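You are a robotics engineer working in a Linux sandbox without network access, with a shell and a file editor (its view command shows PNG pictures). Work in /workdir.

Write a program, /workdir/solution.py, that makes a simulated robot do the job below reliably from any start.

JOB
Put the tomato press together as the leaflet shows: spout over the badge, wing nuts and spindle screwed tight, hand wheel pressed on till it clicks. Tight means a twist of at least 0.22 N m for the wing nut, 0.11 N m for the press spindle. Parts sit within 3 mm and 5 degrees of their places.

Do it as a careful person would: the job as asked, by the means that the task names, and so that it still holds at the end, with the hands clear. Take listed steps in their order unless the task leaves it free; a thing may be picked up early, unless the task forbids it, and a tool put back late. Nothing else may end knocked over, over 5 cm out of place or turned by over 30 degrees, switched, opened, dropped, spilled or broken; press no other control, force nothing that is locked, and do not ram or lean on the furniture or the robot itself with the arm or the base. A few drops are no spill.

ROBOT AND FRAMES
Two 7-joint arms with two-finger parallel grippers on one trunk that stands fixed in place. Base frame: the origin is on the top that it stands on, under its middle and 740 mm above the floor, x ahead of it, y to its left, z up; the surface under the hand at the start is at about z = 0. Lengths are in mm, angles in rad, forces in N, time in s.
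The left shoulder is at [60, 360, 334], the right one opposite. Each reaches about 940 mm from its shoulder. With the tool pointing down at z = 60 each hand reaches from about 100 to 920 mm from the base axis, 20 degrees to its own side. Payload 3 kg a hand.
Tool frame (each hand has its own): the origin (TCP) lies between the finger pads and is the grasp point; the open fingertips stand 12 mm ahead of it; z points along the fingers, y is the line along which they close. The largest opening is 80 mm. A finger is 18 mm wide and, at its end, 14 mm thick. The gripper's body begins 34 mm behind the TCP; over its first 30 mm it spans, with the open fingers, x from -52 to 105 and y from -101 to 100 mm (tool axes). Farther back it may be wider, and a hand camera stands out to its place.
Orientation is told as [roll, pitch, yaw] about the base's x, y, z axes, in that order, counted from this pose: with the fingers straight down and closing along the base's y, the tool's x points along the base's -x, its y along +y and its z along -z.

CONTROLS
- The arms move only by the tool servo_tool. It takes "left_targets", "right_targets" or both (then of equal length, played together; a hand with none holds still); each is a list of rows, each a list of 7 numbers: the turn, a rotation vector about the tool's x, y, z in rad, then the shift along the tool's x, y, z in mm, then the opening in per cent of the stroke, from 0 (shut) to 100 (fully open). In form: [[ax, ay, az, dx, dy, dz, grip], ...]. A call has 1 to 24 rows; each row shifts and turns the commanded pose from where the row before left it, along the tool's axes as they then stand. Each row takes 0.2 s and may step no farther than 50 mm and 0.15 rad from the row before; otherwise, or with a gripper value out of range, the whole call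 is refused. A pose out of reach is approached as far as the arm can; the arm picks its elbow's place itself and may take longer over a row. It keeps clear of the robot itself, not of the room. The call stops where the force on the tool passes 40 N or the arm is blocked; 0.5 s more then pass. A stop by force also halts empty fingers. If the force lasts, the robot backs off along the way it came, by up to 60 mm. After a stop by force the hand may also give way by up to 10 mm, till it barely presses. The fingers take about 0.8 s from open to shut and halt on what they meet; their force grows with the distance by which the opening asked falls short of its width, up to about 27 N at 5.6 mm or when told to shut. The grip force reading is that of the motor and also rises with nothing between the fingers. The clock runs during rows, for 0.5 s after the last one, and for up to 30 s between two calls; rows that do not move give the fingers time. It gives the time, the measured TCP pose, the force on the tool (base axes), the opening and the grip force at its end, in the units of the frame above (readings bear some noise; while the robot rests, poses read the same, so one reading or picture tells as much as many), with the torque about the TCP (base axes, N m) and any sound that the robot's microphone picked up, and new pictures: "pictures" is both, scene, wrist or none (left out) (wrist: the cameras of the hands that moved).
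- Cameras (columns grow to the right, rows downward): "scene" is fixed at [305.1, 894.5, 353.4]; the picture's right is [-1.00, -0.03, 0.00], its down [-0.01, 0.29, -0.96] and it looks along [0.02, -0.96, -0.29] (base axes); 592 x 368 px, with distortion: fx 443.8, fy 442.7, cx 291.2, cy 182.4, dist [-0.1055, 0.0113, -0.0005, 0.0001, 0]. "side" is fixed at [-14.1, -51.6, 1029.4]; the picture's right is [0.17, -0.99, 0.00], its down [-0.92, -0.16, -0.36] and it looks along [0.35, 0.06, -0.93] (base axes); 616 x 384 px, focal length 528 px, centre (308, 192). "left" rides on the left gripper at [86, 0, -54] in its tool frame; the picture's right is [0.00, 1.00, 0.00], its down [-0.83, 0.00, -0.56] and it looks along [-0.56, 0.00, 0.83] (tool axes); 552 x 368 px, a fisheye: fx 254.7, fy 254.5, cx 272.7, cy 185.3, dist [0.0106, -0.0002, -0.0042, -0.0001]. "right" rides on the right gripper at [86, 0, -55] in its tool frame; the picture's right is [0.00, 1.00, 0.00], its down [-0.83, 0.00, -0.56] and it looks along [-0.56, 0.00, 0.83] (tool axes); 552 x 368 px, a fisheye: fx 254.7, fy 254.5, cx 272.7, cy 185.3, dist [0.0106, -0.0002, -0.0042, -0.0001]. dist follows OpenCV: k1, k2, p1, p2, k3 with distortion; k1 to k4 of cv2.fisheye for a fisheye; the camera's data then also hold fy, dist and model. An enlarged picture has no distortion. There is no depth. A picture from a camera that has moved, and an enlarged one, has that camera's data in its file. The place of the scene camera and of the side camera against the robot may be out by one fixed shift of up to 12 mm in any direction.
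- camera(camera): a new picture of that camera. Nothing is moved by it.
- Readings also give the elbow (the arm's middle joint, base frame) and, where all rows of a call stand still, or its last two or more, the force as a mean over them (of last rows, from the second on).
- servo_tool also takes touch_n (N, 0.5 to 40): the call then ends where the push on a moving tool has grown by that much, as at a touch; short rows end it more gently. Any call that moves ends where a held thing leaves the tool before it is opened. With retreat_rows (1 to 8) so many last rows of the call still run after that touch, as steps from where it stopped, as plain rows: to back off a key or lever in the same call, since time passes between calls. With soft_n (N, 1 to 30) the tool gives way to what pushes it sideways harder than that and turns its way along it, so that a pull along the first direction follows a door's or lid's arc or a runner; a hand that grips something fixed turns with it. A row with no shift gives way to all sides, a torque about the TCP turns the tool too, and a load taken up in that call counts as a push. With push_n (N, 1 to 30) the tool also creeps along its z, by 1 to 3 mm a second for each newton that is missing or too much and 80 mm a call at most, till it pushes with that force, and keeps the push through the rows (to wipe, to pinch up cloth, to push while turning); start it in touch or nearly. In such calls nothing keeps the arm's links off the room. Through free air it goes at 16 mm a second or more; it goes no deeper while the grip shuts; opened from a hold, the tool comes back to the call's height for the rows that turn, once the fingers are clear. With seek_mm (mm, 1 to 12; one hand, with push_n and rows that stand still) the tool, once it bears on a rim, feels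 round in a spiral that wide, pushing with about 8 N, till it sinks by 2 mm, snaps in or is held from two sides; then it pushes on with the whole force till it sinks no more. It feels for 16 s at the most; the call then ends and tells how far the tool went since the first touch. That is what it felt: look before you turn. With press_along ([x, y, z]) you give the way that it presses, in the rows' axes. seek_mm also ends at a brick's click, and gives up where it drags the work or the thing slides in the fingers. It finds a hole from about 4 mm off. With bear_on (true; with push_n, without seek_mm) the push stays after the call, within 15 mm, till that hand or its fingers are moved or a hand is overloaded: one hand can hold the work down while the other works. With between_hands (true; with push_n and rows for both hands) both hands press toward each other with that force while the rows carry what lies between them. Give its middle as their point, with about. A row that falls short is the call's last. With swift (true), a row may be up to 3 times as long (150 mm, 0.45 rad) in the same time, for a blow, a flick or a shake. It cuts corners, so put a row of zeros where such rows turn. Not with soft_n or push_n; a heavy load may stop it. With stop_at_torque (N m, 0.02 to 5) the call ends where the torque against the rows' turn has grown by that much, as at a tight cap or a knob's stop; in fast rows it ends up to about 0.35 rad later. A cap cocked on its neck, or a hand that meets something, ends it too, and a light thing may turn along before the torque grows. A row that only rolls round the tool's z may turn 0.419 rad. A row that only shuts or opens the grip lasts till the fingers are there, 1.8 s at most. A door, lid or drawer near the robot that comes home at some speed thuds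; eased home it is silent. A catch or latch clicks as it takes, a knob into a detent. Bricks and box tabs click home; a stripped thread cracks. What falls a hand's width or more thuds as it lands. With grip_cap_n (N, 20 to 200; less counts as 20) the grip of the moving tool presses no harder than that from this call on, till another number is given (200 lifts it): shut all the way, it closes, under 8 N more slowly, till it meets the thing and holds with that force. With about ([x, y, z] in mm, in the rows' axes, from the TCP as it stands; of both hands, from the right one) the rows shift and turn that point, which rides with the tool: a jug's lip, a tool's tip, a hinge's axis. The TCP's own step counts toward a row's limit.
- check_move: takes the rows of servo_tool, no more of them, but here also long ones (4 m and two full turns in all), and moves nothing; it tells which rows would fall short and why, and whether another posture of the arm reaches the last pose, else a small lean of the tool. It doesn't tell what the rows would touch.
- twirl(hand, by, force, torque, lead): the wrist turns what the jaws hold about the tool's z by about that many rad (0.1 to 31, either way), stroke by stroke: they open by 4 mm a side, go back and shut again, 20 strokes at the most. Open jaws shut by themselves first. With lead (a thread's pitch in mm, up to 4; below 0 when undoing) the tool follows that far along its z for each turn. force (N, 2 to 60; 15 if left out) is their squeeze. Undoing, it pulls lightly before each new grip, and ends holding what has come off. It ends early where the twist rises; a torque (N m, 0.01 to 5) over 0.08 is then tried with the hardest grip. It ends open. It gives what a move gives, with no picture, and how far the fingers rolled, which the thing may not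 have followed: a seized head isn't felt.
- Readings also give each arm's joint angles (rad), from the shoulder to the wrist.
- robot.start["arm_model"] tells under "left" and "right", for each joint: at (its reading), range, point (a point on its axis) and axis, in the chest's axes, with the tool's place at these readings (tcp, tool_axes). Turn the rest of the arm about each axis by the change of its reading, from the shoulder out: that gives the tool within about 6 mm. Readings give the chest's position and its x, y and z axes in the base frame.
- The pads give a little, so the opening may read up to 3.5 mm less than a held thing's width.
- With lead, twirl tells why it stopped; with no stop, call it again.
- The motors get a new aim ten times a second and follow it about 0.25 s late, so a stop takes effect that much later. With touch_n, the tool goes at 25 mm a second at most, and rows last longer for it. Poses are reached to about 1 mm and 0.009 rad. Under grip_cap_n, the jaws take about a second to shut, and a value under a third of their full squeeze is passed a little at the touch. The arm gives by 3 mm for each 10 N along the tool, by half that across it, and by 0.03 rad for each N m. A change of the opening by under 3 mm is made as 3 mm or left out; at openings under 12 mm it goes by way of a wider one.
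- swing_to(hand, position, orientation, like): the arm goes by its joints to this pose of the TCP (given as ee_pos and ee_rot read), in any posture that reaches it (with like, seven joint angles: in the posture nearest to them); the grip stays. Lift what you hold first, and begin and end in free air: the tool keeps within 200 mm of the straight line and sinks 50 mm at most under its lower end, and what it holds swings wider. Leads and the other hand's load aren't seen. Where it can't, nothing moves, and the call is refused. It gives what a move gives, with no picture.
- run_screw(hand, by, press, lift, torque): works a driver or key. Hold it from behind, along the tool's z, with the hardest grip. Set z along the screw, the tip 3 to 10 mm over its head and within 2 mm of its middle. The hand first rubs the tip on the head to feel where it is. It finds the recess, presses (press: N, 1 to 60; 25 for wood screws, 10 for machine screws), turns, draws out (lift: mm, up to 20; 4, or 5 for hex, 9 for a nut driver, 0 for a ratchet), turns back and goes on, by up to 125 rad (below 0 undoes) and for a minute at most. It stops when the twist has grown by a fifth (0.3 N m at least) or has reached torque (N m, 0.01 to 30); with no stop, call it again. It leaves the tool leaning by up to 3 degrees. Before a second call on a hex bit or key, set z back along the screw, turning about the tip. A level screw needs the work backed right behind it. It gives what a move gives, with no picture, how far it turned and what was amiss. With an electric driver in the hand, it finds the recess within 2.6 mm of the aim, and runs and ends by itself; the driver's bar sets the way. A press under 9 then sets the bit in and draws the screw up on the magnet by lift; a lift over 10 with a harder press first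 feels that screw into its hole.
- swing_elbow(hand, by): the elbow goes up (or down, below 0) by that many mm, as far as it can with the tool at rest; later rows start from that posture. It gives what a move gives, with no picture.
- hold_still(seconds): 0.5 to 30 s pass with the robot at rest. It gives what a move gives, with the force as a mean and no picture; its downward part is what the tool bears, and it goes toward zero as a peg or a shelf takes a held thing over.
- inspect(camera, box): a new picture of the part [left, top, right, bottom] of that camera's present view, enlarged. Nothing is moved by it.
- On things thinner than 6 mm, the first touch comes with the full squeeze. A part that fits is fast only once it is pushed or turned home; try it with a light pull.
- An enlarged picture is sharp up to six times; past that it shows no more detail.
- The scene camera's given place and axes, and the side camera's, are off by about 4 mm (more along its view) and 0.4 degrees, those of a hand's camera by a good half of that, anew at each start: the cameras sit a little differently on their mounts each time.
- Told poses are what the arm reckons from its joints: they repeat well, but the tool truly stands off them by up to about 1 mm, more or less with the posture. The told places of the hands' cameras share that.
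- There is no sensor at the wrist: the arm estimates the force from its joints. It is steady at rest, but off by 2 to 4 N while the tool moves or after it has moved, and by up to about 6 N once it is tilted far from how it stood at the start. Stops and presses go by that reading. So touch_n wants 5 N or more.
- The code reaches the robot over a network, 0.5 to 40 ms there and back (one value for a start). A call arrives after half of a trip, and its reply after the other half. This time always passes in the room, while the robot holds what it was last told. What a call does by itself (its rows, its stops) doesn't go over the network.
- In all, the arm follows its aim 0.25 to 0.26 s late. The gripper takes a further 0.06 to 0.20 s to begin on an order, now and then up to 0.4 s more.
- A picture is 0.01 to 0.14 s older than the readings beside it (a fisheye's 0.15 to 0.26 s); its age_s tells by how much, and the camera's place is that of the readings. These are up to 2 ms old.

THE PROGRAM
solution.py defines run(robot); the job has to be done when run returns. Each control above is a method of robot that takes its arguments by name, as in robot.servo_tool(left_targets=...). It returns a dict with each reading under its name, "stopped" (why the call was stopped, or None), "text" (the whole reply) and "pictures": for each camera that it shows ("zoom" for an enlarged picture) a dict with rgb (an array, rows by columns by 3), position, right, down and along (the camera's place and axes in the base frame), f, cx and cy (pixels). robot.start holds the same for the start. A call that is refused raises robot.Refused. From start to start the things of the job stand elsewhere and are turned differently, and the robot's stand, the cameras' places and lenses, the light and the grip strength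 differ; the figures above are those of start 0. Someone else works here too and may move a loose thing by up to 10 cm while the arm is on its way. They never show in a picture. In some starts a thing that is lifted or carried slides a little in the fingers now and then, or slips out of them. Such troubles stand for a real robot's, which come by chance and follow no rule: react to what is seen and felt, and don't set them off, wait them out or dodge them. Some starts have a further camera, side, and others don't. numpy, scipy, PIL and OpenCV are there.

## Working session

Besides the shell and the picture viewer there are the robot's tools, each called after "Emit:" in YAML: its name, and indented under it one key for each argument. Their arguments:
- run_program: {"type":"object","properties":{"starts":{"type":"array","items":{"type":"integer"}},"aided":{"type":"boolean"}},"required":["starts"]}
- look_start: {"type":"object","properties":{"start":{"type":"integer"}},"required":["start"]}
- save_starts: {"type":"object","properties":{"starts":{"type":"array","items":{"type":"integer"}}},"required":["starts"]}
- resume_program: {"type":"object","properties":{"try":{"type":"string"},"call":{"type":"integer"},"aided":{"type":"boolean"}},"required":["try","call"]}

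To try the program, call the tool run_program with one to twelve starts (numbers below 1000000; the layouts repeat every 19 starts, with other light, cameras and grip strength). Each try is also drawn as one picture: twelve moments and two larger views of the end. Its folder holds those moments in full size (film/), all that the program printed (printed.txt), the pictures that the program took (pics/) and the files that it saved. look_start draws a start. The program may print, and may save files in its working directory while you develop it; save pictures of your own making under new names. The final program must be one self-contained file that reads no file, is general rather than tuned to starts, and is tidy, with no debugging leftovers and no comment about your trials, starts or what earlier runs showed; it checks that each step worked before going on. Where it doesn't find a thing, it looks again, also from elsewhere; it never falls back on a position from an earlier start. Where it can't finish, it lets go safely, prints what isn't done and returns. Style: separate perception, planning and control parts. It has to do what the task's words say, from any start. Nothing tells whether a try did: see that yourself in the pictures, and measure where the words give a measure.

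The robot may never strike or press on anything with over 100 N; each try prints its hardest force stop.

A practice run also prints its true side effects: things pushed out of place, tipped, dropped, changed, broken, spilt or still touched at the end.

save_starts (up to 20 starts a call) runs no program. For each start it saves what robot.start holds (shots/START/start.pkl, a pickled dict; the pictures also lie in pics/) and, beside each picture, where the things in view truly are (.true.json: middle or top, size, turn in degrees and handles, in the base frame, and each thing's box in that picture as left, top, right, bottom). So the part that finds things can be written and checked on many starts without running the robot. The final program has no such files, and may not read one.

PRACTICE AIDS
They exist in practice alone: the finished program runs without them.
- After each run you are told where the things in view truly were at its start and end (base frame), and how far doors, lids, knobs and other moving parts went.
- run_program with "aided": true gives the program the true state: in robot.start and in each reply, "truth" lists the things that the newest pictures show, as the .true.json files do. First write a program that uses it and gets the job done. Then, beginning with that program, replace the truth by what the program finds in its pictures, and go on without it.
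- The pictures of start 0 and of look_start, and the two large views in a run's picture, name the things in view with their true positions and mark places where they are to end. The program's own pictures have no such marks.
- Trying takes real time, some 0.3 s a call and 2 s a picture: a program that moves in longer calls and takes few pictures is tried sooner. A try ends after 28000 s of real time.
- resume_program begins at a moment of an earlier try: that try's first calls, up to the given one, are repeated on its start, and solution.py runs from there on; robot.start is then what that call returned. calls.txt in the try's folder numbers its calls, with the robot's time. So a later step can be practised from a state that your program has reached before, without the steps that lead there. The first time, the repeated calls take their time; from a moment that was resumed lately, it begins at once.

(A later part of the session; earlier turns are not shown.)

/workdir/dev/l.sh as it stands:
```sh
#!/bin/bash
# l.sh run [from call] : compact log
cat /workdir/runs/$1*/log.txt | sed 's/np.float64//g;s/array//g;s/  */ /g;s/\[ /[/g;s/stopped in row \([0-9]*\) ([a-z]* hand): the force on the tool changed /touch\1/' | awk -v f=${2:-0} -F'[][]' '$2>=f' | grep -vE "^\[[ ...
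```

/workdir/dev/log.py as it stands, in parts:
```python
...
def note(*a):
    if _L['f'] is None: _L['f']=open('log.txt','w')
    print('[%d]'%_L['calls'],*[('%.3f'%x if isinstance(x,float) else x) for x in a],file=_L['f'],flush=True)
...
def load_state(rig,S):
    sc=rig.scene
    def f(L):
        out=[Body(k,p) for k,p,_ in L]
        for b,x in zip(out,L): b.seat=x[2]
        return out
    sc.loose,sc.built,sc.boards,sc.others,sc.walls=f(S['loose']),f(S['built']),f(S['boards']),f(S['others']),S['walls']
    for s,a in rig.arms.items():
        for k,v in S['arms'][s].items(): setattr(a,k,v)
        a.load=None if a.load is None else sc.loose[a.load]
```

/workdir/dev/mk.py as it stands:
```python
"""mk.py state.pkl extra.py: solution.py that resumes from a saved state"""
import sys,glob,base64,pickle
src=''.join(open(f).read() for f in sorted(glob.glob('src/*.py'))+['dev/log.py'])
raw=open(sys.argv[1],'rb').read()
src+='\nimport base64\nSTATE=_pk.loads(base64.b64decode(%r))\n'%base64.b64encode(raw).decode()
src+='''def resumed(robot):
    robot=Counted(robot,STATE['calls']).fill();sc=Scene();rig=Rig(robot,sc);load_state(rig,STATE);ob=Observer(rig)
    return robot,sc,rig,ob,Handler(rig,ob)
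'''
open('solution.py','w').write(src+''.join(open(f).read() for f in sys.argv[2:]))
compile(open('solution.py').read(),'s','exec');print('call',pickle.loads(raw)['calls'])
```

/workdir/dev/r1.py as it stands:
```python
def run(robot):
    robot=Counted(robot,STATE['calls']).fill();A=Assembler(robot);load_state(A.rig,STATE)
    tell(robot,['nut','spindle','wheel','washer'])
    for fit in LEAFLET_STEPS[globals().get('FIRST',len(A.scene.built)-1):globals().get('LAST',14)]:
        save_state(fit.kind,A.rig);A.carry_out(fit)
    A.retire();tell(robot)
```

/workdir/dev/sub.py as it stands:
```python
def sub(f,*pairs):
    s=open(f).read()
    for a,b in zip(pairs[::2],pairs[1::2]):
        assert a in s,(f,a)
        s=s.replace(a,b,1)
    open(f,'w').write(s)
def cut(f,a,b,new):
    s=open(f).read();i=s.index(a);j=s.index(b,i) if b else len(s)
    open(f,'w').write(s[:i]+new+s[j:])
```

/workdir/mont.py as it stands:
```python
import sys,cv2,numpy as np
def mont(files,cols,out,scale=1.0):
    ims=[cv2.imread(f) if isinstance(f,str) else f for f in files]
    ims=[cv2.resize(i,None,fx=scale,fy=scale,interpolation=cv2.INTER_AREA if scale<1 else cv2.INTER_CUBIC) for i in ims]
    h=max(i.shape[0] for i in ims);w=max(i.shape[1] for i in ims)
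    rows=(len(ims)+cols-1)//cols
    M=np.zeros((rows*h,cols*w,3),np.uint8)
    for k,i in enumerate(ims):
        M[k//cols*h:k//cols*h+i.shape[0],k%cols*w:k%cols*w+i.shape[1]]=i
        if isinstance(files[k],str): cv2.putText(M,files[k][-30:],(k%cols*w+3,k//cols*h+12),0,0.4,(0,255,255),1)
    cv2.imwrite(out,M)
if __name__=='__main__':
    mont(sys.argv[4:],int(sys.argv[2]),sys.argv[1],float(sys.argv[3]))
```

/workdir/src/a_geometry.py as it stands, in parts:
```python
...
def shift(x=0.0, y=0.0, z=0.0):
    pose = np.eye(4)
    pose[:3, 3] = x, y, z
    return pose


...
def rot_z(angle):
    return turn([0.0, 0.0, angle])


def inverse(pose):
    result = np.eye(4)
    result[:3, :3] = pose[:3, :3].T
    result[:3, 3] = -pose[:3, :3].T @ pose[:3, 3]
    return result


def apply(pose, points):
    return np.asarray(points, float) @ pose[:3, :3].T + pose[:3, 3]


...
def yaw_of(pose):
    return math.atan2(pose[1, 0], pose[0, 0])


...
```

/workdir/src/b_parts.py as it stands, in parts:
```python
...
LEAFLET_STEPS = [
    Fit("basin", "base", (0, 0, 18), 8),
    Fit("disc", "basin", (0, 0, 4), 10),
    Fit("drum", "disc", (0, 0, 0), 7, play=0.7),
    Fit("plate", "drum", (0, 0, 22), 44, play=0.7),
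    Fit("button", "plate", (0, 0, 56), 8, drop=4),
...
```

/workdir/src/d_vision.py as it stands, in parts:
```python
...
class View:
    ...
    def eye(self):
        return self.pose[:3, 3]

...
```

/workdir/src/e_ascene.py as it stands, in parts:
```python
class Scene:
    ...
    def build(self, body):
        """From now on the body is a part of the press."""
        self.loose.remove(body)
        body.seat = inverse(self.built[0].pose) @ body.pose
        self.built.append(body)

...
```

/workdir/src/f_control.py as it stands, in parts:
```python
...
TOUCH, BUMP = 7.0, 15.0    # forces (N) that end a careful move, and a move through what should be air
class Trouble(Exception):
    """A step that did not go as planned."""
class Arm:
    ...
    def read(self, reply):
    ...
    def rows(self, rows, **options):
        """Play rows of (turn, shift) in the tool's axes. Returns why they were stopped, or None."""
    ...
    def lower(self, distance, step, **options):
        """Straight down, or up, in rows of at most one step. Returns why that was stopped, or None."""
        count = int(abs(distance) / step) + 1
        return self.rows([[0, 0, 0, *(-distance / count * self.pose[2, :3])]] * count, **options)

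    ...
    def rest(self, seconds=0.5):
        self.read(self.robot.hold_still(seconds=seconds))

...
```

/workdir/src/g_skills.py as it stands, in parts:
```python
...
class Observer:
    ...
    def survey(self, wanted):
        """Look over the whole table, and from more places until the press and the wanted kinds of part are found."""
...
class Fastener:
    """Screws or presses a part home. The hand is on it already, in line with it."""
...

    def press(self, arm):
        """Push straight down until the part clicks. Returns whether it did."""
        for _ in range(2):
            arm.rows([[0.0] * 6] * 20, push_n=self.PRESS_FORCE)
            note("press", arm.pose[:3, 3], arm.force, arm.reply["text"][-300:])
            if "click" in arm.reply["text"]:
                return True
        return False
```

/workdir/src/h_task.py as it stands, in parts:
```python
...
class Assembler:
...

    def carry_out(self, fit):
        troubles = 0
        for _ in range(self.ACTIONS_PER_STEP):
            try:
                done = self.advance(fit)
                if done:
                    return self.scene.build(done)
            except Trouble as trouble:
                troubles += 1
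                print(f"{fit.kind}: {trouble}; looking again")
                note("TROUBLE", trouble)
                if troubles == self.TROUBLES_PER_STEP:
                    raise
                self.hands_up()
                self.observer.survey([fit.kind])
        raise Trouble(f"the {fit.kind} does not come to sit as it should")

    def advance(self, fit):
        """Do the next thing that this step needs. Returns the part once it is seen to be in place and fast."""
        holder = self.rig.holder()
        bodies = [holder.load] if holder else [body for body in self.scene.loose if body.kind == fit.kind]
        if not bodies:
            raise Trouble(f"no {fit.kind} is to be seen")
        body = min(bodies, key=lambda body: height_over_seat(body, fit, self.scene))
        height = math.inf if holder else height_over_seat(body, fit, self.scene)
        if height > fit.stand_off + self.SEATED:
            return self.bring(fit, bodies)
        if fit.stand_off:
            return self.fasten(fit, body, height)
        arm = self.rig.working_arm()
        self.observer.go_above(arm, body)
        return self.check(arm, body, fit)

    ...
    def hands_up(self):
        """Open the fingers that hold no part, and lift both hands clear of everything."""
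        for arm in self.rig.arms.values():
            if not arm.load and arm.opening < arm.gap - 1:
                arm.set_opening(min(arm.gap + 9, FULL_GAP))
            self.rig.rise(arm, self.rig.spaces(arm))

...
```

```bash
cd /workdir; W=200 dev/l.sh 034 811 | grep -v "TRUTH [^w]\|TRUTH wash\|settle" | cut -c1-200 | head -120; grep -n "left the\|left its\|held" runs/034*/moves.txt | cut -c1-250
```

```text
[811] TRUTH wing nut 291.000 -24.000 163.000 44.000 0
[811] twirl [291.10 -24.30 170.80] 61.700 {'stopped': None, 'fingers rolled': 9.425, 'strokes': 4}
[813] TRUTH wing nut 290.000 -24.000 161.000 -135.000 0
[813] twirl [290.20 -24.10 169.50] 61.700 {'stopped': None, 'fingers rolled': 9.425, 'strokes': 4}
[815] TRUTH wing nut 290.000 -24.000 159.000 46.000 0
[815] twirl [290.50 -24.30 167.80] 62.000 {'stopped': None, 'fingers rolled': 9.425, 'strokes': 4}
[817] TRUTH wing nut 290.000 -24.000 157.000 -133.000 0
[817] twirl [290.30 -24.40 165.30] 61.700 {'stopped': None, 'fingers rolled': 9.425, 'strokes': 4}
[819] TRUTH wing nut 290.000 -25.000 157.000 -155.000 0
[819] twirl [290.30 -24.10 164.40] 62.400 {'stopped': 'the twist at the wrist rose to the torque asked for', 'fingers rolled': 1.047, 'strokes': 2}
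[820] open 62.400 [0.50 -0.60 1.80]
[828] press [297.30 57.34 -0.96] -1.663 moved [-1.16 -0.33 -0.22] 0.762
[828] examine nut [289.54 -24.30 156.60] 0.000 moved [-1.73 -0.15 -0.14] 0.814
[828] CHECK nut [0.36 -0.20 0.39] 2.107 -0.067
[828] ===== fasten nut 0.000 right 1.070 [1.04 -0.10 -0.07 2.70 -0.01 0.54 -2.61]
[840] press [297.49 54.95 -0.79] -1.660 moved [0.19 -2.39 0.16] 0.590
[840] examine nut [289.94 -26.42 156.81] 0.000 moved [0.17 -1.73 0.14] 0.774
[842] down False [0.36 -0.18 0.19] [-1.00 -2.10 1.40]
[858] TRUTH wing nut 290.000 -25.000 157.000 -159.000 0
[859] TRUTH wing nut 290.000 -25.000 157.000 -161.000 0
[860] TRUTH wing nut 290.000 -25.000 157.000 -164.000 0
[861] TRUTH wing nut 290.000 -25.000 157.000 -166.000 0
[862] TRUTH wing nut 290.000 -25.000 157.000 -168.000 0
[863] TRUTH wing nut 290.000 -25.000 157.000 -170.000 0
[864] TRUTH wing nut 290.000 -25.000 157.000 -173.000 0
[865] TRUTH wing nut 290.000 -25.000 157.000 -175.000 0
[865] tighten [0.00 -0.07 0.03 0.01 0.06 0.05 0.07 0.10 0.09 0.01 0.04 0.08 0.16 0.16 0.34 0.46 0.52 0.58 0.59 0.66 0.63 0.69] 18.200
[867] open 30.700 [-2.00 -1.50 0.90]
[875] press [296.92 55.70 -0.61] -1.657 moved [-0.57 0.75 0.18] 0.508
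[875] examine nut [289.41 -26.54 156.49] 0.000 moved [-0.71 1.30 -0.80] 0.733
[875] CHECK nut [3.80 -0.11 1.87] -1.398 -2.388
[875] ===== nut left [229.46 -171.88 16.76] 87.259 40.128426 5.793 True 52.128426 52.128426 0.000
[888] examine nut [229.08 -171.89 14.50] 1.548 moved [-0.38 -0.01 -2.26] 0.772
[890] down False [-0.21 0.90 -0.57] [2.00 0.20 2.00]
[891] TRUTH wing nut 238.000 -156.000 15.000 -136.000 120
[891] TRUTH white peg board 345.000 -200.000 21.000 0 0
[891] shut 10.900 [1.20 0.80 2.30]
[891] TROUBLE the fingers did not close on the nut as they should
[892] TRUTH wing nut 238.000 -156.000 15.000 -136.000 121
[926] nut [((0.7), ([239.00, -156.00, 13.00]), 120), ((0.23), ([228.00, -168.00, 8.00]), 180)]
[926] ===== nut left [239.36 -155.59 15.14] 89.913 41.262405 6.498 True 53.262405 53.262405 0.000
[939] examine nut [239.04 -155.28 13.50] 2.099 moved [-0.32 0.32 -1.64] 0.834
[941] down False [0.78 -0.04 0.77] [0.20 1.80 0.70]
[942] TRUTH wing nut 239.000 -155.000 15.000 -136.000 121
[942] shut 40.600 [0.40 1.80 0.80]
[943] TRUTH wing nut 239.000 -155.000 27.000 -136.000 121
[944] TRUTH wing nut 239.000 -155.000 61.000 -136.000 121
[945] TRUTH wing nut 238.000 -155.000 60.000 -136.000 121
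[946] grip nut 40.600 [-0.57 0.31 1.14] [0.00 -0.00 -0.00] 0.804
[947] TRUTH wing nut 238.000 -155.000 190.000 -136.000 121
[948] TRUTH wing nut 303.000 52.000 257.000 -179.000 88
[949] TRUTH wing nut 306.000 147.000 307.000 135.000 1
[950] TRUTH wing nut 306.000 146.000 218.000 135.000 1
[951] TRUTH wing nut 375.000 187.000 248.000 135.000 1
[954] TRUTH wing nut 306.000 146.000 217.000 135.000 1
[956] press [303.58 53.73 -5.39] -1.661 moved [4.67 -1.65 -5.39] 0.311
[956] TROUBLE the press is not where it was
[957] TRUTH wing nut 306.000 146.000 307.000 135.000 1
[958] TRUTH wing nut 305.000 215.000 281.000 115.000 50
[959] TRUTH wing nut 367.000 289.000 345.000 90.000 98
[963] TRUTH wing nut 290.000 376.000 346.000 -94.000 98
[964] TRUTH wing nut 290.000 376.000 346.000 -95.000 98
[967] TRUTH wing nut 291.000 203.000 346.000 -87.000 98
[971] TRUTH wing nut 364.000 353.000 415.000 -72.000 96
[972] TRUTH wing nut 328.000 543.000 476.000 -56.000 90
[973] TRUTH wing nut 328.000 543.000 475.000 -56.000 90
[974] TRUTH wing nut 327.000 543.000 475.000 -56.000 90
[988] base [((0.68), ([297.00, 57.00, 77.00]), 0)]
[988] ===== nut left held 89.899 41.600 0.579 True 41.600 53.600 0.000
[990] TRUTH wing nut 357.000 372.000 361.000 -158.000 85
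[991] TRUTH wing nut 308.000 227.000 325.000 105.000 1
[992] TRUTH wing nut 238.000 188.000 355.000 105.000 1
[993] TRUTH wing nut 238.000 187.000 355.000 105.000 1
[995] TRUTH wing nut 308.000 226.000 325.000 105.000 1
[996] TRUTH wing nut 268.000 205.000 355.000 105.000 1
[999] press [298.31 57.17 -0.00] -1.622 moved [0.00 0.00 0.00] 0.000
[999] TROUBLE the press is not where it was
[1000] TRUTH wing nut 308.000 227.000 476.000 105.000 1
[1001] REPLY ['heard: thud']
[1001] TRUTH wing nut 541.000 389.000 8.000 -32.000 97
[1002] TRUTH wing nut 546.000 391.000 8.000 -33.000 90
72:126 servo l 2 [259.30 415.10  76.00] [ 0.00 -0.52 -2.88] [-0.09 -0.06 -0.18  2.96 -0.02  0.75 -3.13] [ 0.00 -0.80 -0.80] 0.0  stopped in row 2 (left hand): the held thing left the tool; the comman 
271:419 servo l 3 [ 360.00 -100.00  178.00] [ 0.00 -0.00  2.46] [ 0.54  0.25  0.46  2.21 -0.16  0.71 -2.72] [ 0.50  0.90 -1.40] 0.0  stopped in row 3 (left hand): the held thing left the tool; the comman 
455:709 swing l 0 [310.80 -25.80 221.50] [-0.08 -0.80 -2.88] [ 0.39  0.19  0.38  2.18  0.56  1.36 -2.42] [-0.30 -2.50  1.40] 0.0  stopped (left hand): the held thing left the tool; the commanded pose  
642:1001 swing l 0 [468.30 286.30 329.00] [ 0.00  0.65 -0.11] [-0.04  0.02  0.20  2.02  0.03  1.74  0.05] [ 0.10 -1.10  0.00] 1.0  stopped (left hand): the held thing left the tool; the commanded pose  ['heard: thud']
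```

```bash
cd /workdir; ls -la --time-style=full-iso runs/034*/solution.py runs/034*/log.txt runs/034*/film.png; ls runs/034*/ | grep -E "_88[0-9]|_89[0-9]"; cat dev/vis.py | head -70; tail -3 runs/034*/calls.txt | cut -c1-200
```

```text
-rw-r--r-- 1 agent agent 1408075 1970-01-01 00:00:00.000000000 +0000 runs/034_start23/film.png
-rw-r--r-- 1 agent agent   37304 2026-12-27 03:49:34.298249068 +0000 runs/034_start23/log.txt
-rw-r--r-- 1 agent agent  132118 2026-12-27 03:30:20.813483662 +0000 runs/034_start23/solution.py
d110_888_nut.pkl
s110_888.jpg
s111_888.jpg
import glob,sys,json,pickle,time
sys.path.insert(0,'/workdir/dev');sys.path.insert(0,'/workdir')
import util,mont
exec(''.join(open(f).read() for f in sorted(glob.glob('/workdir/src/*.py'))))
np.set_printoptions(suppress=True,linewidth=200,precision=3)
def view_of(f,fix=np.eye(4)):
    c=util.load(f);return View(c['rgb'],camera_pose(c)@fix,c['f'],(c['cx']-.5,c['cy']-.5))
def draw(v,items,scale=1.,gain=None,crop=None):
    im=v.rgb[:,:,::-1].astype(np.float32);g=gain or 200/np.percentile(im,97)
    im=cv2.resize(np.clip(255*(im*g/255)**0.75,0,255).astype(np.uint8),None,fx=scale,fy=scale,interpolation=cv2.INTER_CUBIC)
    allu=[]
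    for sh,pose in items:
        p,t=visible_edges(sh,pose,v)
        U=(v.project(apply(pose,p))+.5)*scale-.5;allu.append(U)
        for u in U: cv2.circle(im,(int(round(u[0]*16)),int(round(u[1]*16))),14,(0,255,0),-1,cv2.LINE_AA,4)
    if crop and len(allu[0]):
        lo=np.maximum(allu[0].min(0)-crop,0).astype(int);hi=(allu[0].max(0)+crop).astype(int);im=im[lo[1]:hi[1],lo[0]:hi[0]]
    return im
def bundle(items,fix,spreads=(4,3,2,1.5,1,0.7,.5,.35,.35)):
    """items: [shape,pose,[views],doubt]; views carry .told"""
    for sp in spreads:
        for it in range(4):
            n=len(items);A=np.zeros((6*n+6,)*2);b=np.zeros(6*n+6)
            for k,(sh,pose,views,doubt) in enumerate(items):
                piv=apply(pose,sh.middle);s=slice(6*k,6*k+6);A[s,s]+=np.diag(1/np.square(doubt))
                for v in views:
                    v.pose=v.told@fix
                    a,c=edge_equations(v,pose,visible_edges(sh,pose,v),sp,piv)
                    R=v.pose[:3,:3];d=piv-v.eye;D=np.array([[0,-d[2],d[1]],[d[2],0,-d[0]],[-d[1],d[0],0]])
                    M=np.zeros((6,6*n+6));M[:,s]=np.eye(6);M[:3,-6:-3]=-R;M[3:,-6:-3]=D@R;M[3:,-3:]=-R
                    A+=M.T@a@M;b+=M.T@c
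            A[-6:,-6:]+=np.diag([1e4]*3+[.1]*3)
            x=np.linalg.solve(A,b)
            for k,i in enumerate(items): i[1]=nudged(i[1],x[6*k:6*k+6],apply(i[1],i[0].middle))
            fix=fix@shift(*x[-3:])@turn(x[-6:-3])
    for i in items:
        for v in i[2]: v.pose=v.told@fix
    return fix
def profile(pose,views,rmax,zmin,zmax,s):
    rs=np.arange(0,rmax,s);zs=np.arange(zmax,zmin,-s);a=circle_of(72);out=[]
    P=np.stack(np.broadcast_arrays(rs[None,:,None]*np.cos(a),rs[None,:,None]*np.sin(a),zs[:,None,None]),-1);T=np.c_[-np.sin(a),np.cos(a),0*a]
    W=apply(pose,P);acc=0
    for v in views:
        u=v.project(W);d=unit(v.project(W+.2*T@pose[:3,:3].T)-u);acc=acc+(v.edge_strength(u,d)**2).mean(-1)
    im=cv2.cvtColor((np.clip(acc/acc.max(),0,1)**1.5*255).astype(np.uint8),cv2.COLOR_GRAY2BGR)
    from scipy.ndimage import maximum_filter
    pk=np.argwhere((acc==maximum_filter(acc,int(1.2/s)*2+1))&(acc>.4*acc.max()))
    return im,[(round(float(rs[j]),1),round(float(zs[i]),1),round(float(acc[i,j]/len(views)),2)) for i,j in pk]
def plane(v,frame,x0,x1,y0,y1,s,grid=5):
    xs=np.arange(x0,x1,s);ys=np.arange(y1,y0,-s);P=np.stack(np.broadcast_arrays(xs[None],ys[:,None],0.),-1)
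    im=look_up(v.rgb,v.project(apply(frame,P)))[:,:,::-1].astype(np.float32);im=np.clip(255*(im/np.percentile(im,98))**.7,0,255).astype(np.uint8).copy()
    for x in np.arange(np.ceil(x0/grid)*grid,x1,grid):
        k=int(round((x-x0)/s));im[::4,k:k+1]=(255,255,0);cv2.putText(im,'%g'%x,(k+1,10),0,.33,(255,0,0))
    for y in np.arange(np.ceil(y0/grid)*grid,y1,grid):
        k=int(round((y1-y)/s));im[k:k+1,::4]=(255,255,0);cv2.putText(im,'%g'%y,(0,k-1),0,.33,(255,0,0))
    return im
def note(*a): pass
def show(*a): pass
_IDX={}
def load_dump(f):
    """views, items, others of a dNNN dump"""
    import os
    d=os.path.dirname(f)
    if d not in _IDX:
        _IDX[d]={}
        for p in glob.glob(d+'/pics/*zoom*.png'): _IDX[d][int(cv2.imread(p).sum())]=p
    V,I,O=pickle.load(open(f,'rb'));S=dict(SHAPES,finger=FINGER);g=lambda L:[(S[n],p) for n,p in L];views=[]
    for s,pose,fo,c,b,w in V:
        v=View(cv2.imread(_IDX[d][s])[:,:,::-1].copy(),pose,fo,c,g(b));v.wood=w;views.append(v)
    return views,g(I),g(O)
1001 1515.3 s swing_to
1002 1516.8 s swing_to
1003 1518.9 s swing_to
```

```bash
cd /workdir; mkdir -p v; python3 mont.py v/a.jpg 2 1 runs/034*/s110_888.jpg runs/034*/s111_888.jpg; grep -E "^(88[7-9]|89[0-2]) " runs/034*/moves.txt | cut -c1-200; grep "wing nut" runs/034*/log.txt | grep -E " (22|23)[0-9]\.000 -1" | head
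```

```text
889 servo l 1 [ 229.00 -172.30   42.90] [ 0.07  0.02 -1.58] [ 0.93  0.57  0.31  2.14 -0.51  0.50  0.07] [0.50 0.40 0.10] 52.5   
890 servo l 12 [ 228.60 -171.10   19.80] [ 0.07  0.02 -1.58] [ 0.95  0.63  0.28  2.12 -0.54  0.46  0.10] [2.00 0.20 2.00] 52.5 {'touch_n': 8.0}  
891 servo l 6 [ 229.40 -171.50   19.90] [ 0.07  0.02 -1.58] [ 0.95  0.63  0.28  2.12 -0.54  0.47  0.09] [1.20 0.80 2.30] 10.9   
892 servo l 1 [ 229.40 -171.50   19.80] [ 0.07  0.02 -1.58] [ 0.95  0.63  0.28  2.12 -0.54  0.47  0.09] [1.80 0.70 1.40] 19.8   
[417]     TRUTH wing nut 228.000 -172.000 16.000 0.000 90
[702]     TRUTH wing nut 229.000 -172.000 16.000 0.000 90
[891]     TRUTH wing nut 238.000 -156.000 15.000 -136.000 120
[892]     TRUTH wing nut 238.000 -156.000 15.000 -136.000 121
[942]     TRUTH wing nut 239.000 -155.000 15.000 -136.000 121
[943]     TRUTH wing nut 239.000 -155.000 27.000 -136.000 121
[944]     TRUTH wing nut 239.000 -155.000 61.000 -136.000 121
[945]     TRUTH wing nut 238.000 -155.000 60.000 -136.000 121
[947]     TRUTH wing nut 238.000 -155.000 190.000 -136.000 121
```

View /workdir/v/a.jpg

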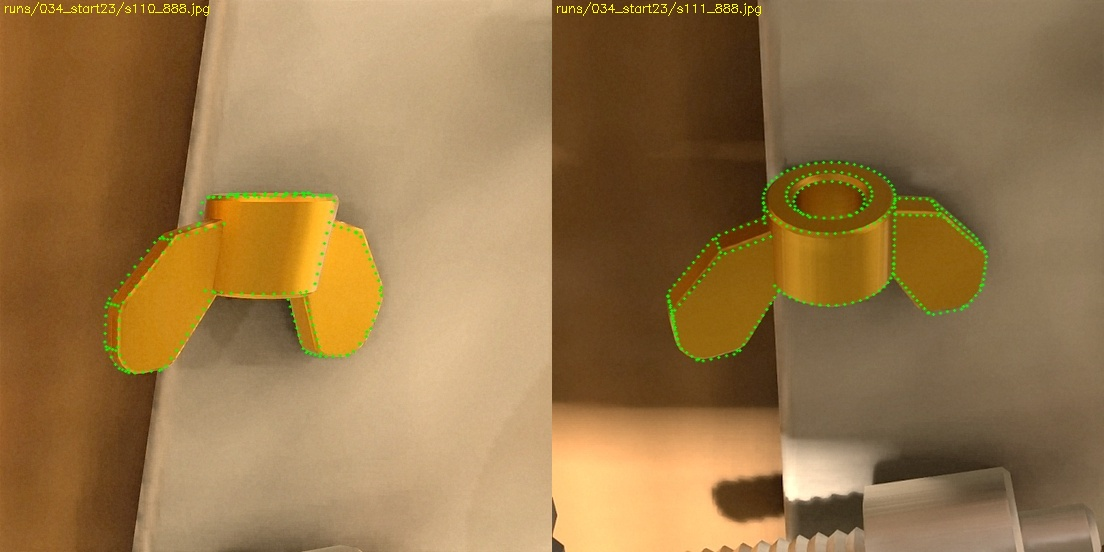

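```bash
cd /workdir; cat > /tmp/e.py <<'EOF'
exec(open('dev/sub.py').read())
cut('src/a_geometry.py','def inverse(','def apply(','''def inverse(pose):
    return np.linalg.inv(pose)


''')
cut('src/h_task.py','    def carry_out(','    def advance(','''    def carry_out(self, fit):
        troubles, in_doubt = 0, False
        for _ in range(self.ACTIONS_PER_STEP):
            try:
                if in_doubt:
                    self.hands_up()
                    self.observer.survey([fit.kind])
                    in_doubt = False
                done = self.advance(fit)
                if done:
                    return self.scene.build(done)
            except Trouble as trouble:
                troubles, in_doubt = troubles + 1, True
                note("TROUBLE", trouble)
                if troubles == self.TROUBLES_PER_STEP:
                    raise
                print(f"At the {fit.kind}: {trouble}. Looking again.")
        raise Trouble(f"the {fit.kind} does not come to sit as it should")

''')
sub('src/h_task.py','24, 6','30, 9')
sub('dev/log.py',"    for s,a in rig.arms.items():\n        for k,v in S['arms']","""    b=sc.built[0]
    if np.abs(b.pose[:3,:3]@b.pose[:3,:3].T-np.eye(3)).max()>1e-5:
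        b.pose=shift(*b.pose[:3,3])@rot_z(yaw_of(b.pose))
        for x,f in zip(sc.built[1:],LEAFLET_STEPS):
            if f.kind=='nut': x.seat=shift(*f.seat)@rot_z(yaw_of(x.seat))
            x.seat=shift(*x.seat[:3,3])@rot_z(yaw_of(x.seat));x.pose=b.pose@x.seat
    for s,a in rig.arms.items():
        for k,v in S['arms']""")
EOF
python3 /tmp/e.py; ls runs/034*/state*; echo 'FIRST=12' >/tmp/x.py; python3 dev/mk.py runs/034_start23/state_0875_nut.pkl dev/r1.py /tmp/x.py
```

```text
runs/034_start23/state_0056_basin.pkl
runs/034_start23/state_0109_disc.pkl
runs/034_start23/state_0244_drum.pkl
runs/034_start23/state_0292_plate.pkl
runs/034_start23/state_0349_button.pkl
runs/034_start23/state_0402_sleeve.pkl
runs/034_start23/state_0505_sleeve.pkl
runs/034_start23/state_0554_crossbar.pkl
runs/034_start23/state_0602_washer.pkl
runs/034_start23/state_0646_washer.pkl
runs/034_start23/state_0687_nut.pkl
runs/034_start23/state_0875_nut.pkl
call 875
```

Emit:
resume_program:
  try: "034_start23"
  call: 875
  aided: true

```text
start 23: the program crashed; ended at 2938 s after 875 calls; force stops 0; side effects: none; picture: runs/035_start23/film.png
truly, at the start (base frame, mm): press base middle [297.0, 57.0, 78.0], turned -95.0 degrees; juice basin middle [401.0, 410.0, 21.0], turned -90.0 degrees; draining disc middle [257.0, 415.0, 19.0], turned -90.0 degrees; pierced drum middle [415.0, 255.0, 41.0], turned -90.0 degrees; pressing plate middle [270.0, 260.0, 40.0], turned -90.0 degrees; thrust button middle [205.0, -130.0, 12.0], turned 98.0 degrees; press crossbar middle [430.0, -200.0, 20.0], turned -90.0 degrees; column sleeve middle [360.0, -100.0, 63.0], turned -90.0 degrees; washer middle [270.0, -95.0, 18.0], turned -90.0 degrees; column sleeve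 middle [360.0, -155.0, 63.0], turned -90.0 degrees; washer middle [270.0, -145.0, 18.0], turned -90.0 degrees; wing nut middle [226.0, -172.0, 16.0], turned 0.0 degrees; wing nut middle [310.0, -250.0, 16.0], turned -136.0 degrees; press spindle middle [232.0, -210.0, 20.0], turned -165.0 degrees; hand wheel middle [337.0, -328.0, 22.0], turned -112.0 degrees; press leaflet middle [614.0, 76.0, 133.0], turned -95.0 degrees
truly, at the end (base frame, mm): press base middle [297.0, 57.0, 78.0], turned -95.0 degrees; juice basin middle [286.0, 58.0, 31.0], turned -95.0 degrees; pierced drum middle [299.0, 57.0, 55.0], turned -97.0 degrees; pressing plate middle [299.0, 56.0, 76.0], turned 12.0 degrees; thrust button middle [298.0, 56.0, 107.0], turned 123.0 degrees; press crossbar middle [299.0, 56.0, 140.0], turned -95.0 degrees; column sleeve middle [290.0, -25.0, 73.0], turned 128.0 degrees; washer middle [306.0, 138.0, 146.0], turned -73.0 degrees; column sleeve middle [305.0, 139.0, 73.0], turned 67.0 degrees; washer middle [290.0, -26.0, 145.0], turned -15.0 degrees; wing nut middle [229.0, -172.0, 16.0], turned 0.0 degrees; wing nut middle [291.0, -25.0, 157.0], turned -175.0 degrees; press spindle middle [299.0, 56.0, 153.0], turned 149.0 degrees; hand wheel middle [299.0, 56.0, 188.0], turned -36.0 degrees; press leaflet middle [614.0, 76.0, 133.0], turned -95.0 degrees; white peg board middle [340.0, -200.0, 21.0], turned -90.0 degrees
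Traceback (most recent call last):
  File "solution.py", line 2669, in run
    save_state(fit.kind,A.rig);A.carry_out(fit)
                               ~~~~~~~~~~~^^^^^
  File "solution.py", line 2471, in carry_out
    raise Trouble(f"the {fit.kind} does not come to sit as it should")
<run_path>.Trouble: the wheel does not come to sit as it should
```

```bash
cd /workdir; W=420 dev/l.sh 035 | grep -v "TRUTH [^hp]\|TRUTH press [bc]\|TRUTH p[li]\|TRUTH pressing\|settle" | awk -F'[][]' '$2<1150' | grep -v "TRUTH press spindle" | cut -c1-420 | head -120
```

```text
[878] TRUTH hand wheel 338.000 -328.000 22.000 0 0
[878] TRUTH hand wheel [338.0, -328.0, 22.0] -112.000 0 [8.0, 35.0]
[878] ===== spindle right [236.32 -226.47 19.85] 50.000 23.600 2.171 [360.99 -211.77 10.00] 35.600 35.600 0.000
[888] examine spindle [236.09 -226.09 19.21] 1.566 moved [-0.24 0.37 -0.65] 0.686
[890] down False [0.73 0.40 -0.49] [-1.50 -1.40 2.60]
[891] shut 22.400 [-1.60 -1.50 2.80]
[895] grip spindle 22.400 [-0.51 -0.24 0.72] [-0.00 -0.00 0.00] 0.600
[907] support peg board [339.91 -201.49 -0.84] moved [-1.09 -1.74 -0.84] 0.725
[909] grip spindle 22.400 [1.61 1.48 0.70] [-0.01 0.01 0.01] 0.558
[909] ===== spindle right held 50.617 23.400 0.268 [359.91 -213.48 9.16] 23.400 35.400 0.000
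[920] support peg board [339.90 -201.38 -0.96] moved [-0.01 0.11 -0.12] 0.727
[922] grip spindle 22.400 [1.26 1.51 1.01] [-0.01 0.01 0.00] 0.604
[930] inserted [-0.29 0.27 0.47] [-0.20 -2.00 2.10] [0.02 -0.08 -0.08]
[931] open 35.600 [-1.10 -1.80 1.90]
[933] ===== spindle left [359.74 -213.31 41.54] 0.256 23.600 1.087 True 35.600 35.600 0.000
[937] TRUTH press leaflet 614.000 76.000 133.000 0 0
[946] examine spindle [360.30 -211.12 41.78] 0.000 moved [0.56 2.19 0.24] 0.689
[948] down False [0.85 0.41 -0.34] [4.10 -0.60 0.80]
[949] shut 23.800 [3.90 -0.70 0.90]
[953] grip spindle 23.800 [-0.03 0.20 -2.10] [0.00 -0.00 0.00] 0.781
[953] ===== spindle left held 0.354 24.800 0.373 True 24.800 36.800 0.000
[961] press [297.80 57.59 -0.00] -1.661 moved [0.88 1.89 0.61] 0.733
[961] support crossbar [298.14 57.70 127.51] moved [-0.00 -0.32 -0.20] 0.826
[963] grip spindle 23.800 [-0.07 0.12 -2.66] [0.00 -0.01 0.00] 0.773
[968] inserted [-0.35 -0.05 -3.21] [3.10 0.90 0.40] [-0.09 0.24 -0.06]
[969] twirl [297.70 57.60 180.50] 37.600 {'stopped': None, 'fingers rolled': 9.425, 'strokes': 4}
[971] twirl [298.20 57.60 175.30] 37.600 {'stopped': None, 'fingers rolled': 9.425, 'strokes': 4}
[973] twirl [298.60 57.50 172.80] 37.600 {'stopped': None, 'fingers rolled': 9.425, 'strokes': 4}
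[975] twirl [297.90 57.70 168.00] 37.600 {'stopped': None, 'fingers rolled': 9.425, 'strokes': 4}
[978] twirl [298.70 56.70 164.60] 37.600 {'stopped': 'the twist at the wrist rose to the torque asked for', 'fingers rolled': 4.974, 'strokes': 5}
[979] open 37.600 [1.10 0.50 -1.00]
[989] press [298.20 57.26 -1.43] -1.662 moved [0.40 -0.33 -1.43] 0.790
[989] examine spindle [298.57 57.37 151.48] 0.000 moved [0.33 -0.20 -0.53] 0.848
[989] CHECK spindle [0.05 0.13 0.90] 1.345 0.900
[989] ===== fasten spindle 0.000 left 0.402 [0.54 -0.18 0.38 2.77 0.13 0.55 0.75]
[997] press [297.64 57.58 -0.17] -1.662 moved [-0.56 0.33 1.26] 0.754
[997] examine spindle [298.04 57.66 151.86] 0.000 moved [-0.66 0.35 1.28] 0.806
[999] down False [0.43 -0.40 -0.46] [1.90 0.80 2.10]
[1000] shut 23.400 [2.10 1.00 1.60]
[1007] tighten [0.00 0.14 -0.02 -0.07 0.03 0.26 0.37] 23.100
[1008] open 36.000 [0.50 -0.50 0.00]
[1018] press [297.94 57.49 -1.10] -1.666 moved [0.30 -0.10 -0.92] 0.759
[1018] examine spindle [298.33 57.53 151.44] 0.000 moved [0.19 -0.10 -0.39] 0.828
[1018] CHECK spindle [0.07 0.07 0.53] 0.819 0.530
[1018] ===== wheel left [338.21 -327.76 20.55] 0.256 56 1.773 True 68.000 68.000 0.000
[1030] examine wheel [338.35 -327.73 18.25] 0.000 moved [0.14 0.03 -2.30] 0.826
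[1033] down False [0.45 0.13 -0.94] [-0.80 -1.10 0.50]
[1034] TRUTH hand wheel 338.000 -327.000 22.000 0 0
[1034] shut 54.500 [-0.70 -1.20 0.60]
[1035] TRUTH hand wheel 338.000 -328.000 34.000 0 0
[1036] TRUTH hand wheel 339.000 -326.000 69.000 0 0
[1037] TRUTH hand wheel 338.000 -327.000 69.000 0 0
[1038] grip wheel 54.500 [0.05 0.08 0.69] [0.00 -0.01 0.00] 0.784
[1039] TRUTH hand wheel 335.000 -186.000 172.000 0 7
[1040] TRUTH hand wheel 320.000 -72.000 231.000 0 5
[1041] TRUTH hand wheel 297.000 58.000 237.000 0 1
[1042] TRUTH hand wheel 320.000 18.000 237.000 0 0
[1045] TRUTH hand wheel 297.000 57.000 237.000 0 0
[1046] TRUTH hand wheel 320.000 97.000 237.000 0 1
[1049] press [297.47 57.92 -0.46] -1.662 moved [-0.47 0.43 0.64] 0.768
[1049] support spindle [297.97 57.90 119.27] moved [0.15 -0.12 0.21] 0.738
[1050] TRUTH hand wheel 298.000 58.000 237.000 0 1
[1051] grip wheel 54.500 [0.14 0.32 1.19] [0.01 -0.02 0.00] 0.809
[1052] TRUTH hand wheel 298.000 57.000 205.000 0 1
[1054] TRUTH hand wheel 296.000 57.000 204.000 0 1
[1055] TRUTH hand wheel 297.000 57.000 205.000 0 1
[1056] TRUTH hand wheel 297.000 56.000 205.000 0 1
[1057] TRUTH hand wheel 297.000 58.000 206.000 0 1
[1058] TRUTH hand wheel 297.000 57.000 198.000 0 1
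[1059] TRUTH hand wheel 297.000 57.000 197.000 0 1
[1060] TRUTH hand wheel 298.000 57.000 197.000 0 0
[1060] touch 6.994 [6.30 -0.60 -3.60]
[1060] inserted [0.77 0.31 3.99] [6.30 -0.60 -3.60] [-0.05 -0.08 -0.11]
[1061] TRUTH hand wheel 296.000 58.000 237.000 0 1
[1062] TRUTH hand wheel 319.000 19.000 237.000 0 1
[1065] TRUTH hand wheel 296.000 58.000 238.000 0 1
[1066] TRUTH hand wheel 318.000 97.000 238.000 0 1
[1069] TRUTH hand wheel 296.000 57.000 237.000 0 1
[1069] press [297.59 57.80 -0.66] -1.663 moved [0.12 -0.13 -0.20] 0.755
[1069] support spindle [298.05 57.74 119.11] moved [-0.05 -0.03 0.05] 0.718
[1071] grip wheel 54.500 [0.13 0.48 0.83] [0.00 -0.02 0.00] 0.803
[1072] TRUTH hand wheel 297.000 57.000 204.000 0 1
[1077] TRUTH hand wheel 298.000 57.000 190.000 0 1
[1077] touch 0.706 [2.90 0.20 -1.10]
[1077] inserted [0.65 0.50 -2.29] [2.90 0.20 -1.10] [0.03 0.03 -0.02]
[1078] REPLY ['heard: snap']
[1078] TRUTH hand wheel 298.000 57.000 188.000 0 0
[1078] press [298.90 57.40 195.50] [-0.90 8.80 24.70] orce: 0.0
[1079] press [298.90 57.40 195.50] [-1.10 9.00 24.80] ght_finger_force: 0.1
[1080] open 68.300 [2.90 0.40 -0.90]
[1088] press [297.70 57.71 -0.52] -1.664 moved [0.11 -0.08 0.14] 0.779
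[1088] examine wheel [297.96 57.57 185.11] 0.000 moved [-0.08 -0.17 -0.55] 0.862
[1088] CHECK wheel [-0.07 -0.21 -0.69] 1.710 -0.690
[1088] ===== fasten wheel -0.000 left 0.356 [0.36 -0.30 0.59 2.74 0.27 0.67 0.75]
[1096] press [297.57 57.97 -0.32] -1.664 moved [-0.12 0.26 0.20] 0.763
[1096] examine wheel [297.74 57.83 185.34] 0.000 moved [-0.42 0.17 -0.46] 0.851
[1102] down False [0.76 0.37 -0.09] [1.90 1.10 0.50]
[1103] shut 54.500 [2.40 -3.30 1.00]
[1104] press [298.60 57.40 196.10] [-1.40 4.50 26.70] ght_finger_force: 0.0
[1105] press [298.60 57.30 196.10] [-1.50 4.60 26.80] ght_finger_force: 0.0
[1106] open 67.700 [2.70 0.70 0.70]
[1114] press [297.68 57.87 -0.51] -1.664 moved [0.11 -0.10 -0.19] 0.775
[1114] examine wheel [297.99 57.74 185.11] 0.000 moved [-0.04 -0.17 -0.89] 0.858
[1114] CHECK wheel [-0.06 -0.16 -0.70] 1.756 -0.703
[1114] ===== fasten wheel 0.000 left 0.372 [0.25 -0.32 0.70 2.74 0.33 0.68 0.75]
[1122] press [297.59 57.89 -0.19] -1.664 moved [-0.09 0.02 0.32] 0.726
[1122] examine wheel [297.88 57.76 185.36] 0.000 moved [-0.27 -0.05 -0.45] 0.853
[1124] down False [-0.18 -0.36 -1.11] [0.40 0.30 0.50]
[1125] shut 54.500 [0.60 -0.30 1.30]
[1126] press [297.80 57.50 194.90] [-6.30 7.70 26.40] ht_finger_force: 0.0
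[1127] press [297.80 57.50 194.90] [-6.30 7.70 26.40] ht_finger_force: 0.0
[1128] open 67.700 [0.80 -0.40 0.90]
[1136] press [297.51 57.63 0.10] -1.661 moved [-0.09 -0.26 0.29] 0.766
[1136] examine wheel [297.97 57.63 185.41] 0.000 moved [-0.09 -0.20 -0.72] 0.868
[1136] CHECK wheel [-0.05 0.03 -1.01] 1.789 -1.007
[1136] ===== fasten wheel 0.000 left 0.384 [0.33 -0.31 0.62 2.74 0.29 0.67 0.82]
[1144] press [297.62 57.64 -0.98] -1.661 moved [0.11 0.01 -1.08] 0.769
[1144] examine wheel [298.12 57.62 184.61] 0.000 moved [0.14 0.04 -1.81] 0.871
[1146] down False [0.38 0.68 0.64] [1.10 0.10 0.60]
[1147] shut 54.800 [-1.00 1.20 3.00]
```

```bash
cd /workdir; cat > /tmp/e.py <<'EOF'
exec(open('dev/sub.py').read())
cut('src/g_skills.py','    def press(self',None,'''    def push(self, arm):
        """Push straight down. Returns whether something was heard to click."""
        arm.rows([[0.0] * 6] * 15, push_n=self.PRESS_FORCE)
        note("press", arm.pose[:3, 3], arm.force)
        return any(sound in arm.reply["text"] for sound in ("click", "snap"))

    def press(self, arm):
        """Press a part home. Returns whether it clicked, or else holds against a light pull."""
        if self.push(arm):
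            return True
        arm.lower(-6.0, 1.0)
        holds = bool(arm.lower(-7.0, 0.5, touch_n=TOUCH))
        note("pull", holds, arm.pose[:3, 3], arm.force)
        return self.push(arm) or holds
''')
EOF
python3 /tmp/e.py; grep -E "^10(7[6-9]|80|81) " runs/035*/moves.txt | cut -c1-220; grep -E "^110[2-7] " runs/035*/moves.txt | cut -c1-220; grep -E "^112[4-9] " runs/035*/moves.txt | cut -c1-220
```

```text
1076 servo l 1 [298.60  57.20 205.10] [0.01 0.01 0.00] [ 0.46 -0.30  0.46  2.73  0.21  0.71  0.75] [3.70 1.60 5.60] 54.5 {'touch_n': 7.0}  
1077 servo l 8 [298.80  57.60 198.10] [0.01 0.01 0.00] [ 0.46 -0.28  0.47  2.73  0.20  0.69  0.76] [ 2.90  0.20 -1.10] 54.5 {'touch_n': 7.0} stopped in row 8 (left hand): the force on the tool changed by as much 
1078 servo l 20 [298.90  57.40 195.50] [0.01 0.01 0.00] [ 0.46 -0.27  0.47  2.73  0.19  0.68  0.76] [-0.90  8.80 24.70] 54.5 {'push_n': 26.0}  ['heard: snap']
1079 servo l 20 [298.90  57.40 195.50] [0.01 0.01 0.00] [ 0.46 -0.27  0.47  2.73  0.19  0.68  0.76] [-1.10  9.00 24.80] 54.5 {'push_n': 26.0}  
1080 servo l 1 [298.90  57.50 195.50] [0.01 0.01 0.00] [ 0.46 -0.27  0.47  2.73  0.19  0.67  0.76] [ 2.90  0.40 -0.90] 68.3   
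1081 servo l 4 [297.80  57.40 196.60] [0.01 0.02 0.00] [ 0.46 -0.27  0.47  2.73  0.20  0.69  0.75] [ 1.80  1.00 -0.20] 68.3   
1102 servo l 12 [298.50  58.20 196.10] [-0.00  0.00  0.04] [ 0.36 -0.30  0.58  2.75  0.27  0.66  0.74] [1.90 1.10 0.50] 68.3 {'touch_n': 8.0}  
1103 servo l 6 [298.60  57.70 196.30] [-0.00  0.00  0.04] [ 0.36 -0.30  0.58  2.75  0.27  0.66  0.74] [ 2.40 -3.30  1.00] 54.5   
1104 servo l 20 [298.60  57.40 196.10] [-0.00 -0.00  0.03] [ 0.36 -0.30  0.58  2.75  0.26  0.66  0.75] [-1.40  4.50 26.70] 54.5 {'push_n': 26.0}  
1105 servo l 20 [298.60  57.30 196.10] [-0.00 -0.00  0.03] [ 0.36 -0.30  0.58  2.75  0.26  0.66  0.75] [-1.50  4.60 26.80] 54.5 {'push_n': 26.0}  
1106 servo l 1 [298.60  57.40 196.10] [-0.00 -0.01  0.03] [ 0.36 -0.30  0.58  2.75  0.26  0.66  0.75] [2.70 0.70 0.70] 67.7   
1107 servo l 4 [298.00  57.70 198.40] [-0.00 -0.01  0.03] [ 0.37 -0.31  0.58  2.75  0.27  0.67  0.74] [1.40 0.80 1.70] 67.7   
1124 servo l 12 [297.70  57.40 195.10] [0.00 0.00 0.10] [ 0.27 -0.31  0.68  2.74  0.32  0.68  0.78] [0.40 0.30 0.50] 67.7 {'touch_n': 8.0}  
1125 servo l 6 [297.70  57.60 195.00] [0.00 0.00 0.10] [ 0.27 -0.31  0.68  2.74  0.32  0.68  0.78] [ 0.60 -0.30  1.30] 54.5   
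1126 servo l 20 [297.80  57.50 194.90] [0.00 0.00 0.10] [ 0.27 -0.31  0.68  2.74  0.32  0.67  0.78] [-6.30  7.70 26.40] 54.5 {'push_n': 26.0}  
1127 servo l 20 [297.80  57.50 194.90] [0.00 0.00 0.10] [ 0.27 -0.31  0.68  2.74  0.32  0.67  0.78] [-6.30  7.70 26.40] 54.5 {'push_n': 26.0}  
1128 servo l 1 [297.70  57.60 194.80] [0.00 0.00 0.10] [ 0.27 -0.31  0.68  2.74  0.32  0.67  0.78] [ 0.80 -0.40  0.90] 67.7   
1129 servo l 4 [297.70  57.50 198.10] [0.00 0.00 0.10] [ 0.27 -0.32  0.68  2.74  0.32  0.68  0.78] [1.60 1.00 0.60] 67.7   
```

```bash
cd /workdir; cat >/tmp/x.py <<'EOF'
FIRST=12
def _press(self,arm):
    def st(tag): note(tag,arm.pose[:3,3],arm.force,arm.gap,arm.reply['stopped'],[k for k in arm.reply if not k.startswith(('left','right'))])
    def pull():
        for k in range(7):
            arm.lower(-1.99,2.0);st('up')
            if arm.force[2]<-6: break
    st('before')
    pull()
    arm.lower(14.0,1.0,touch_n=7);st('down')
    note(self.push(arm));st('pushed');note(arm.reply['text'])
    arm.rest();st('rest')
    arm.rows([[0.0]*6]);st('zero')
    pull()
    arm.lower(5.0,1.0,touch_n=7);st('down')
    note(self.push(arm));st('pushed')
    arm.rows([[0.0]*6]*10,push_n=1.0);st('eased')
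    note(arm.lower(-7.0,0.5,touch_n=TOUCH));st('pull')
    note(self.push(arm));st('pushed')
    return True
Fastener.press=_press
EOF
python3 dev/mk.py runs/034_start23/state_0875_nut.pkl dev/r1.py /tmp/x.py
```

```text
call 875
```

Emit:
resume_program:
  try: "034_start23"
  call: 875
  aided: true

```text
start 23: the program ran to its end; ended at 1845 s after 232 calls; force stops 0; side effects: none; picture: runs/036_start23/film.png
truly, at the start (base frame, mm): press base middle [297.0, 57.0, 78.0], turned -95.0 degrees; juice basin middle [401.0, 410.0, 21.0], turned -90.0 degrees; draining disc middle [257.0, 415.0, 19.0], turned -90.0 degrees; pierced drum middle [415.0, 255.0, 41.0], turned -90.0 degrees; pressing plate middle [270.0, 260.0, 40.0], turned -90.0 degrees; thrust button middle [205.0, -130.0, 12.0], turned 98.0 degrees; press crossbar middle [430.0, -200.0, 20.0], turned -90.0 degrees; column sleeve middle [360.0, -100.0, 63.0], turned -90.0 degrees; washer middle [270.0, -95.0, 18.0], turned -90.0 degrees; column sleeve middle [360.0, -155.0, 63.0], turned -90.0 degrees; washer middle [270.0, -145.0, 18.0], turned -90.0 degrees; wing nut middle [226.0, -172.0, 16.0], turned 0.0 degrees; wing nut middle [310.0, -250.0, 16.0], turned -136.0 degrees; press spindle middle [232.0, -210.0, 20.0], turned -165.0 degrees; hand wheel middle [337.0, -328.0, 22.0], turned -112.0 degrees; press leaflet middle [614.0, 76.0, 133.0], turned -95.0 degrees
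truly, at the end (base frame, mm): press base middle [297.0, 57.0, 78.0], turned -95.0 degrees; juice basin middle [286.0, 58.0, 31.0], turned -95.0 degrees; pierced drum middle [298.0, 58.0, 55.0], turned -97.0 degrees; pressing plate middle [298.0, 57.0, 76.0], turned 12.0 degrees; thrust button middle [298.0, 56.0, 107.0], turned 123.0 degrees; press crossbar middle [298.0, 57.0, 140.0], turned -95.0 degrees; column sleeve middle [290.0, -24.0, 73.0], turned 128.0 degrees; washer middle [305.0, 139.0, 146.0], turned -73.0 degrees; column sleeve middle [304.0, 139.0, 73.0], turned 68.0 degrees; washer middle [290.0, -25.0, 145.0], turned -15.0 degrees; wing nut middle [229.0, -172.0, 16.0], turned 0.0 degrees; wing nut middle [290.0, -25.0, 157.0], turned -175.0 degrees; press spindle middle [298.0, 57.0, 153.0], turned 132.0 degrees; hand wheel middle [298.0, 57.0, 188.0], turned -37.0 degrees
```

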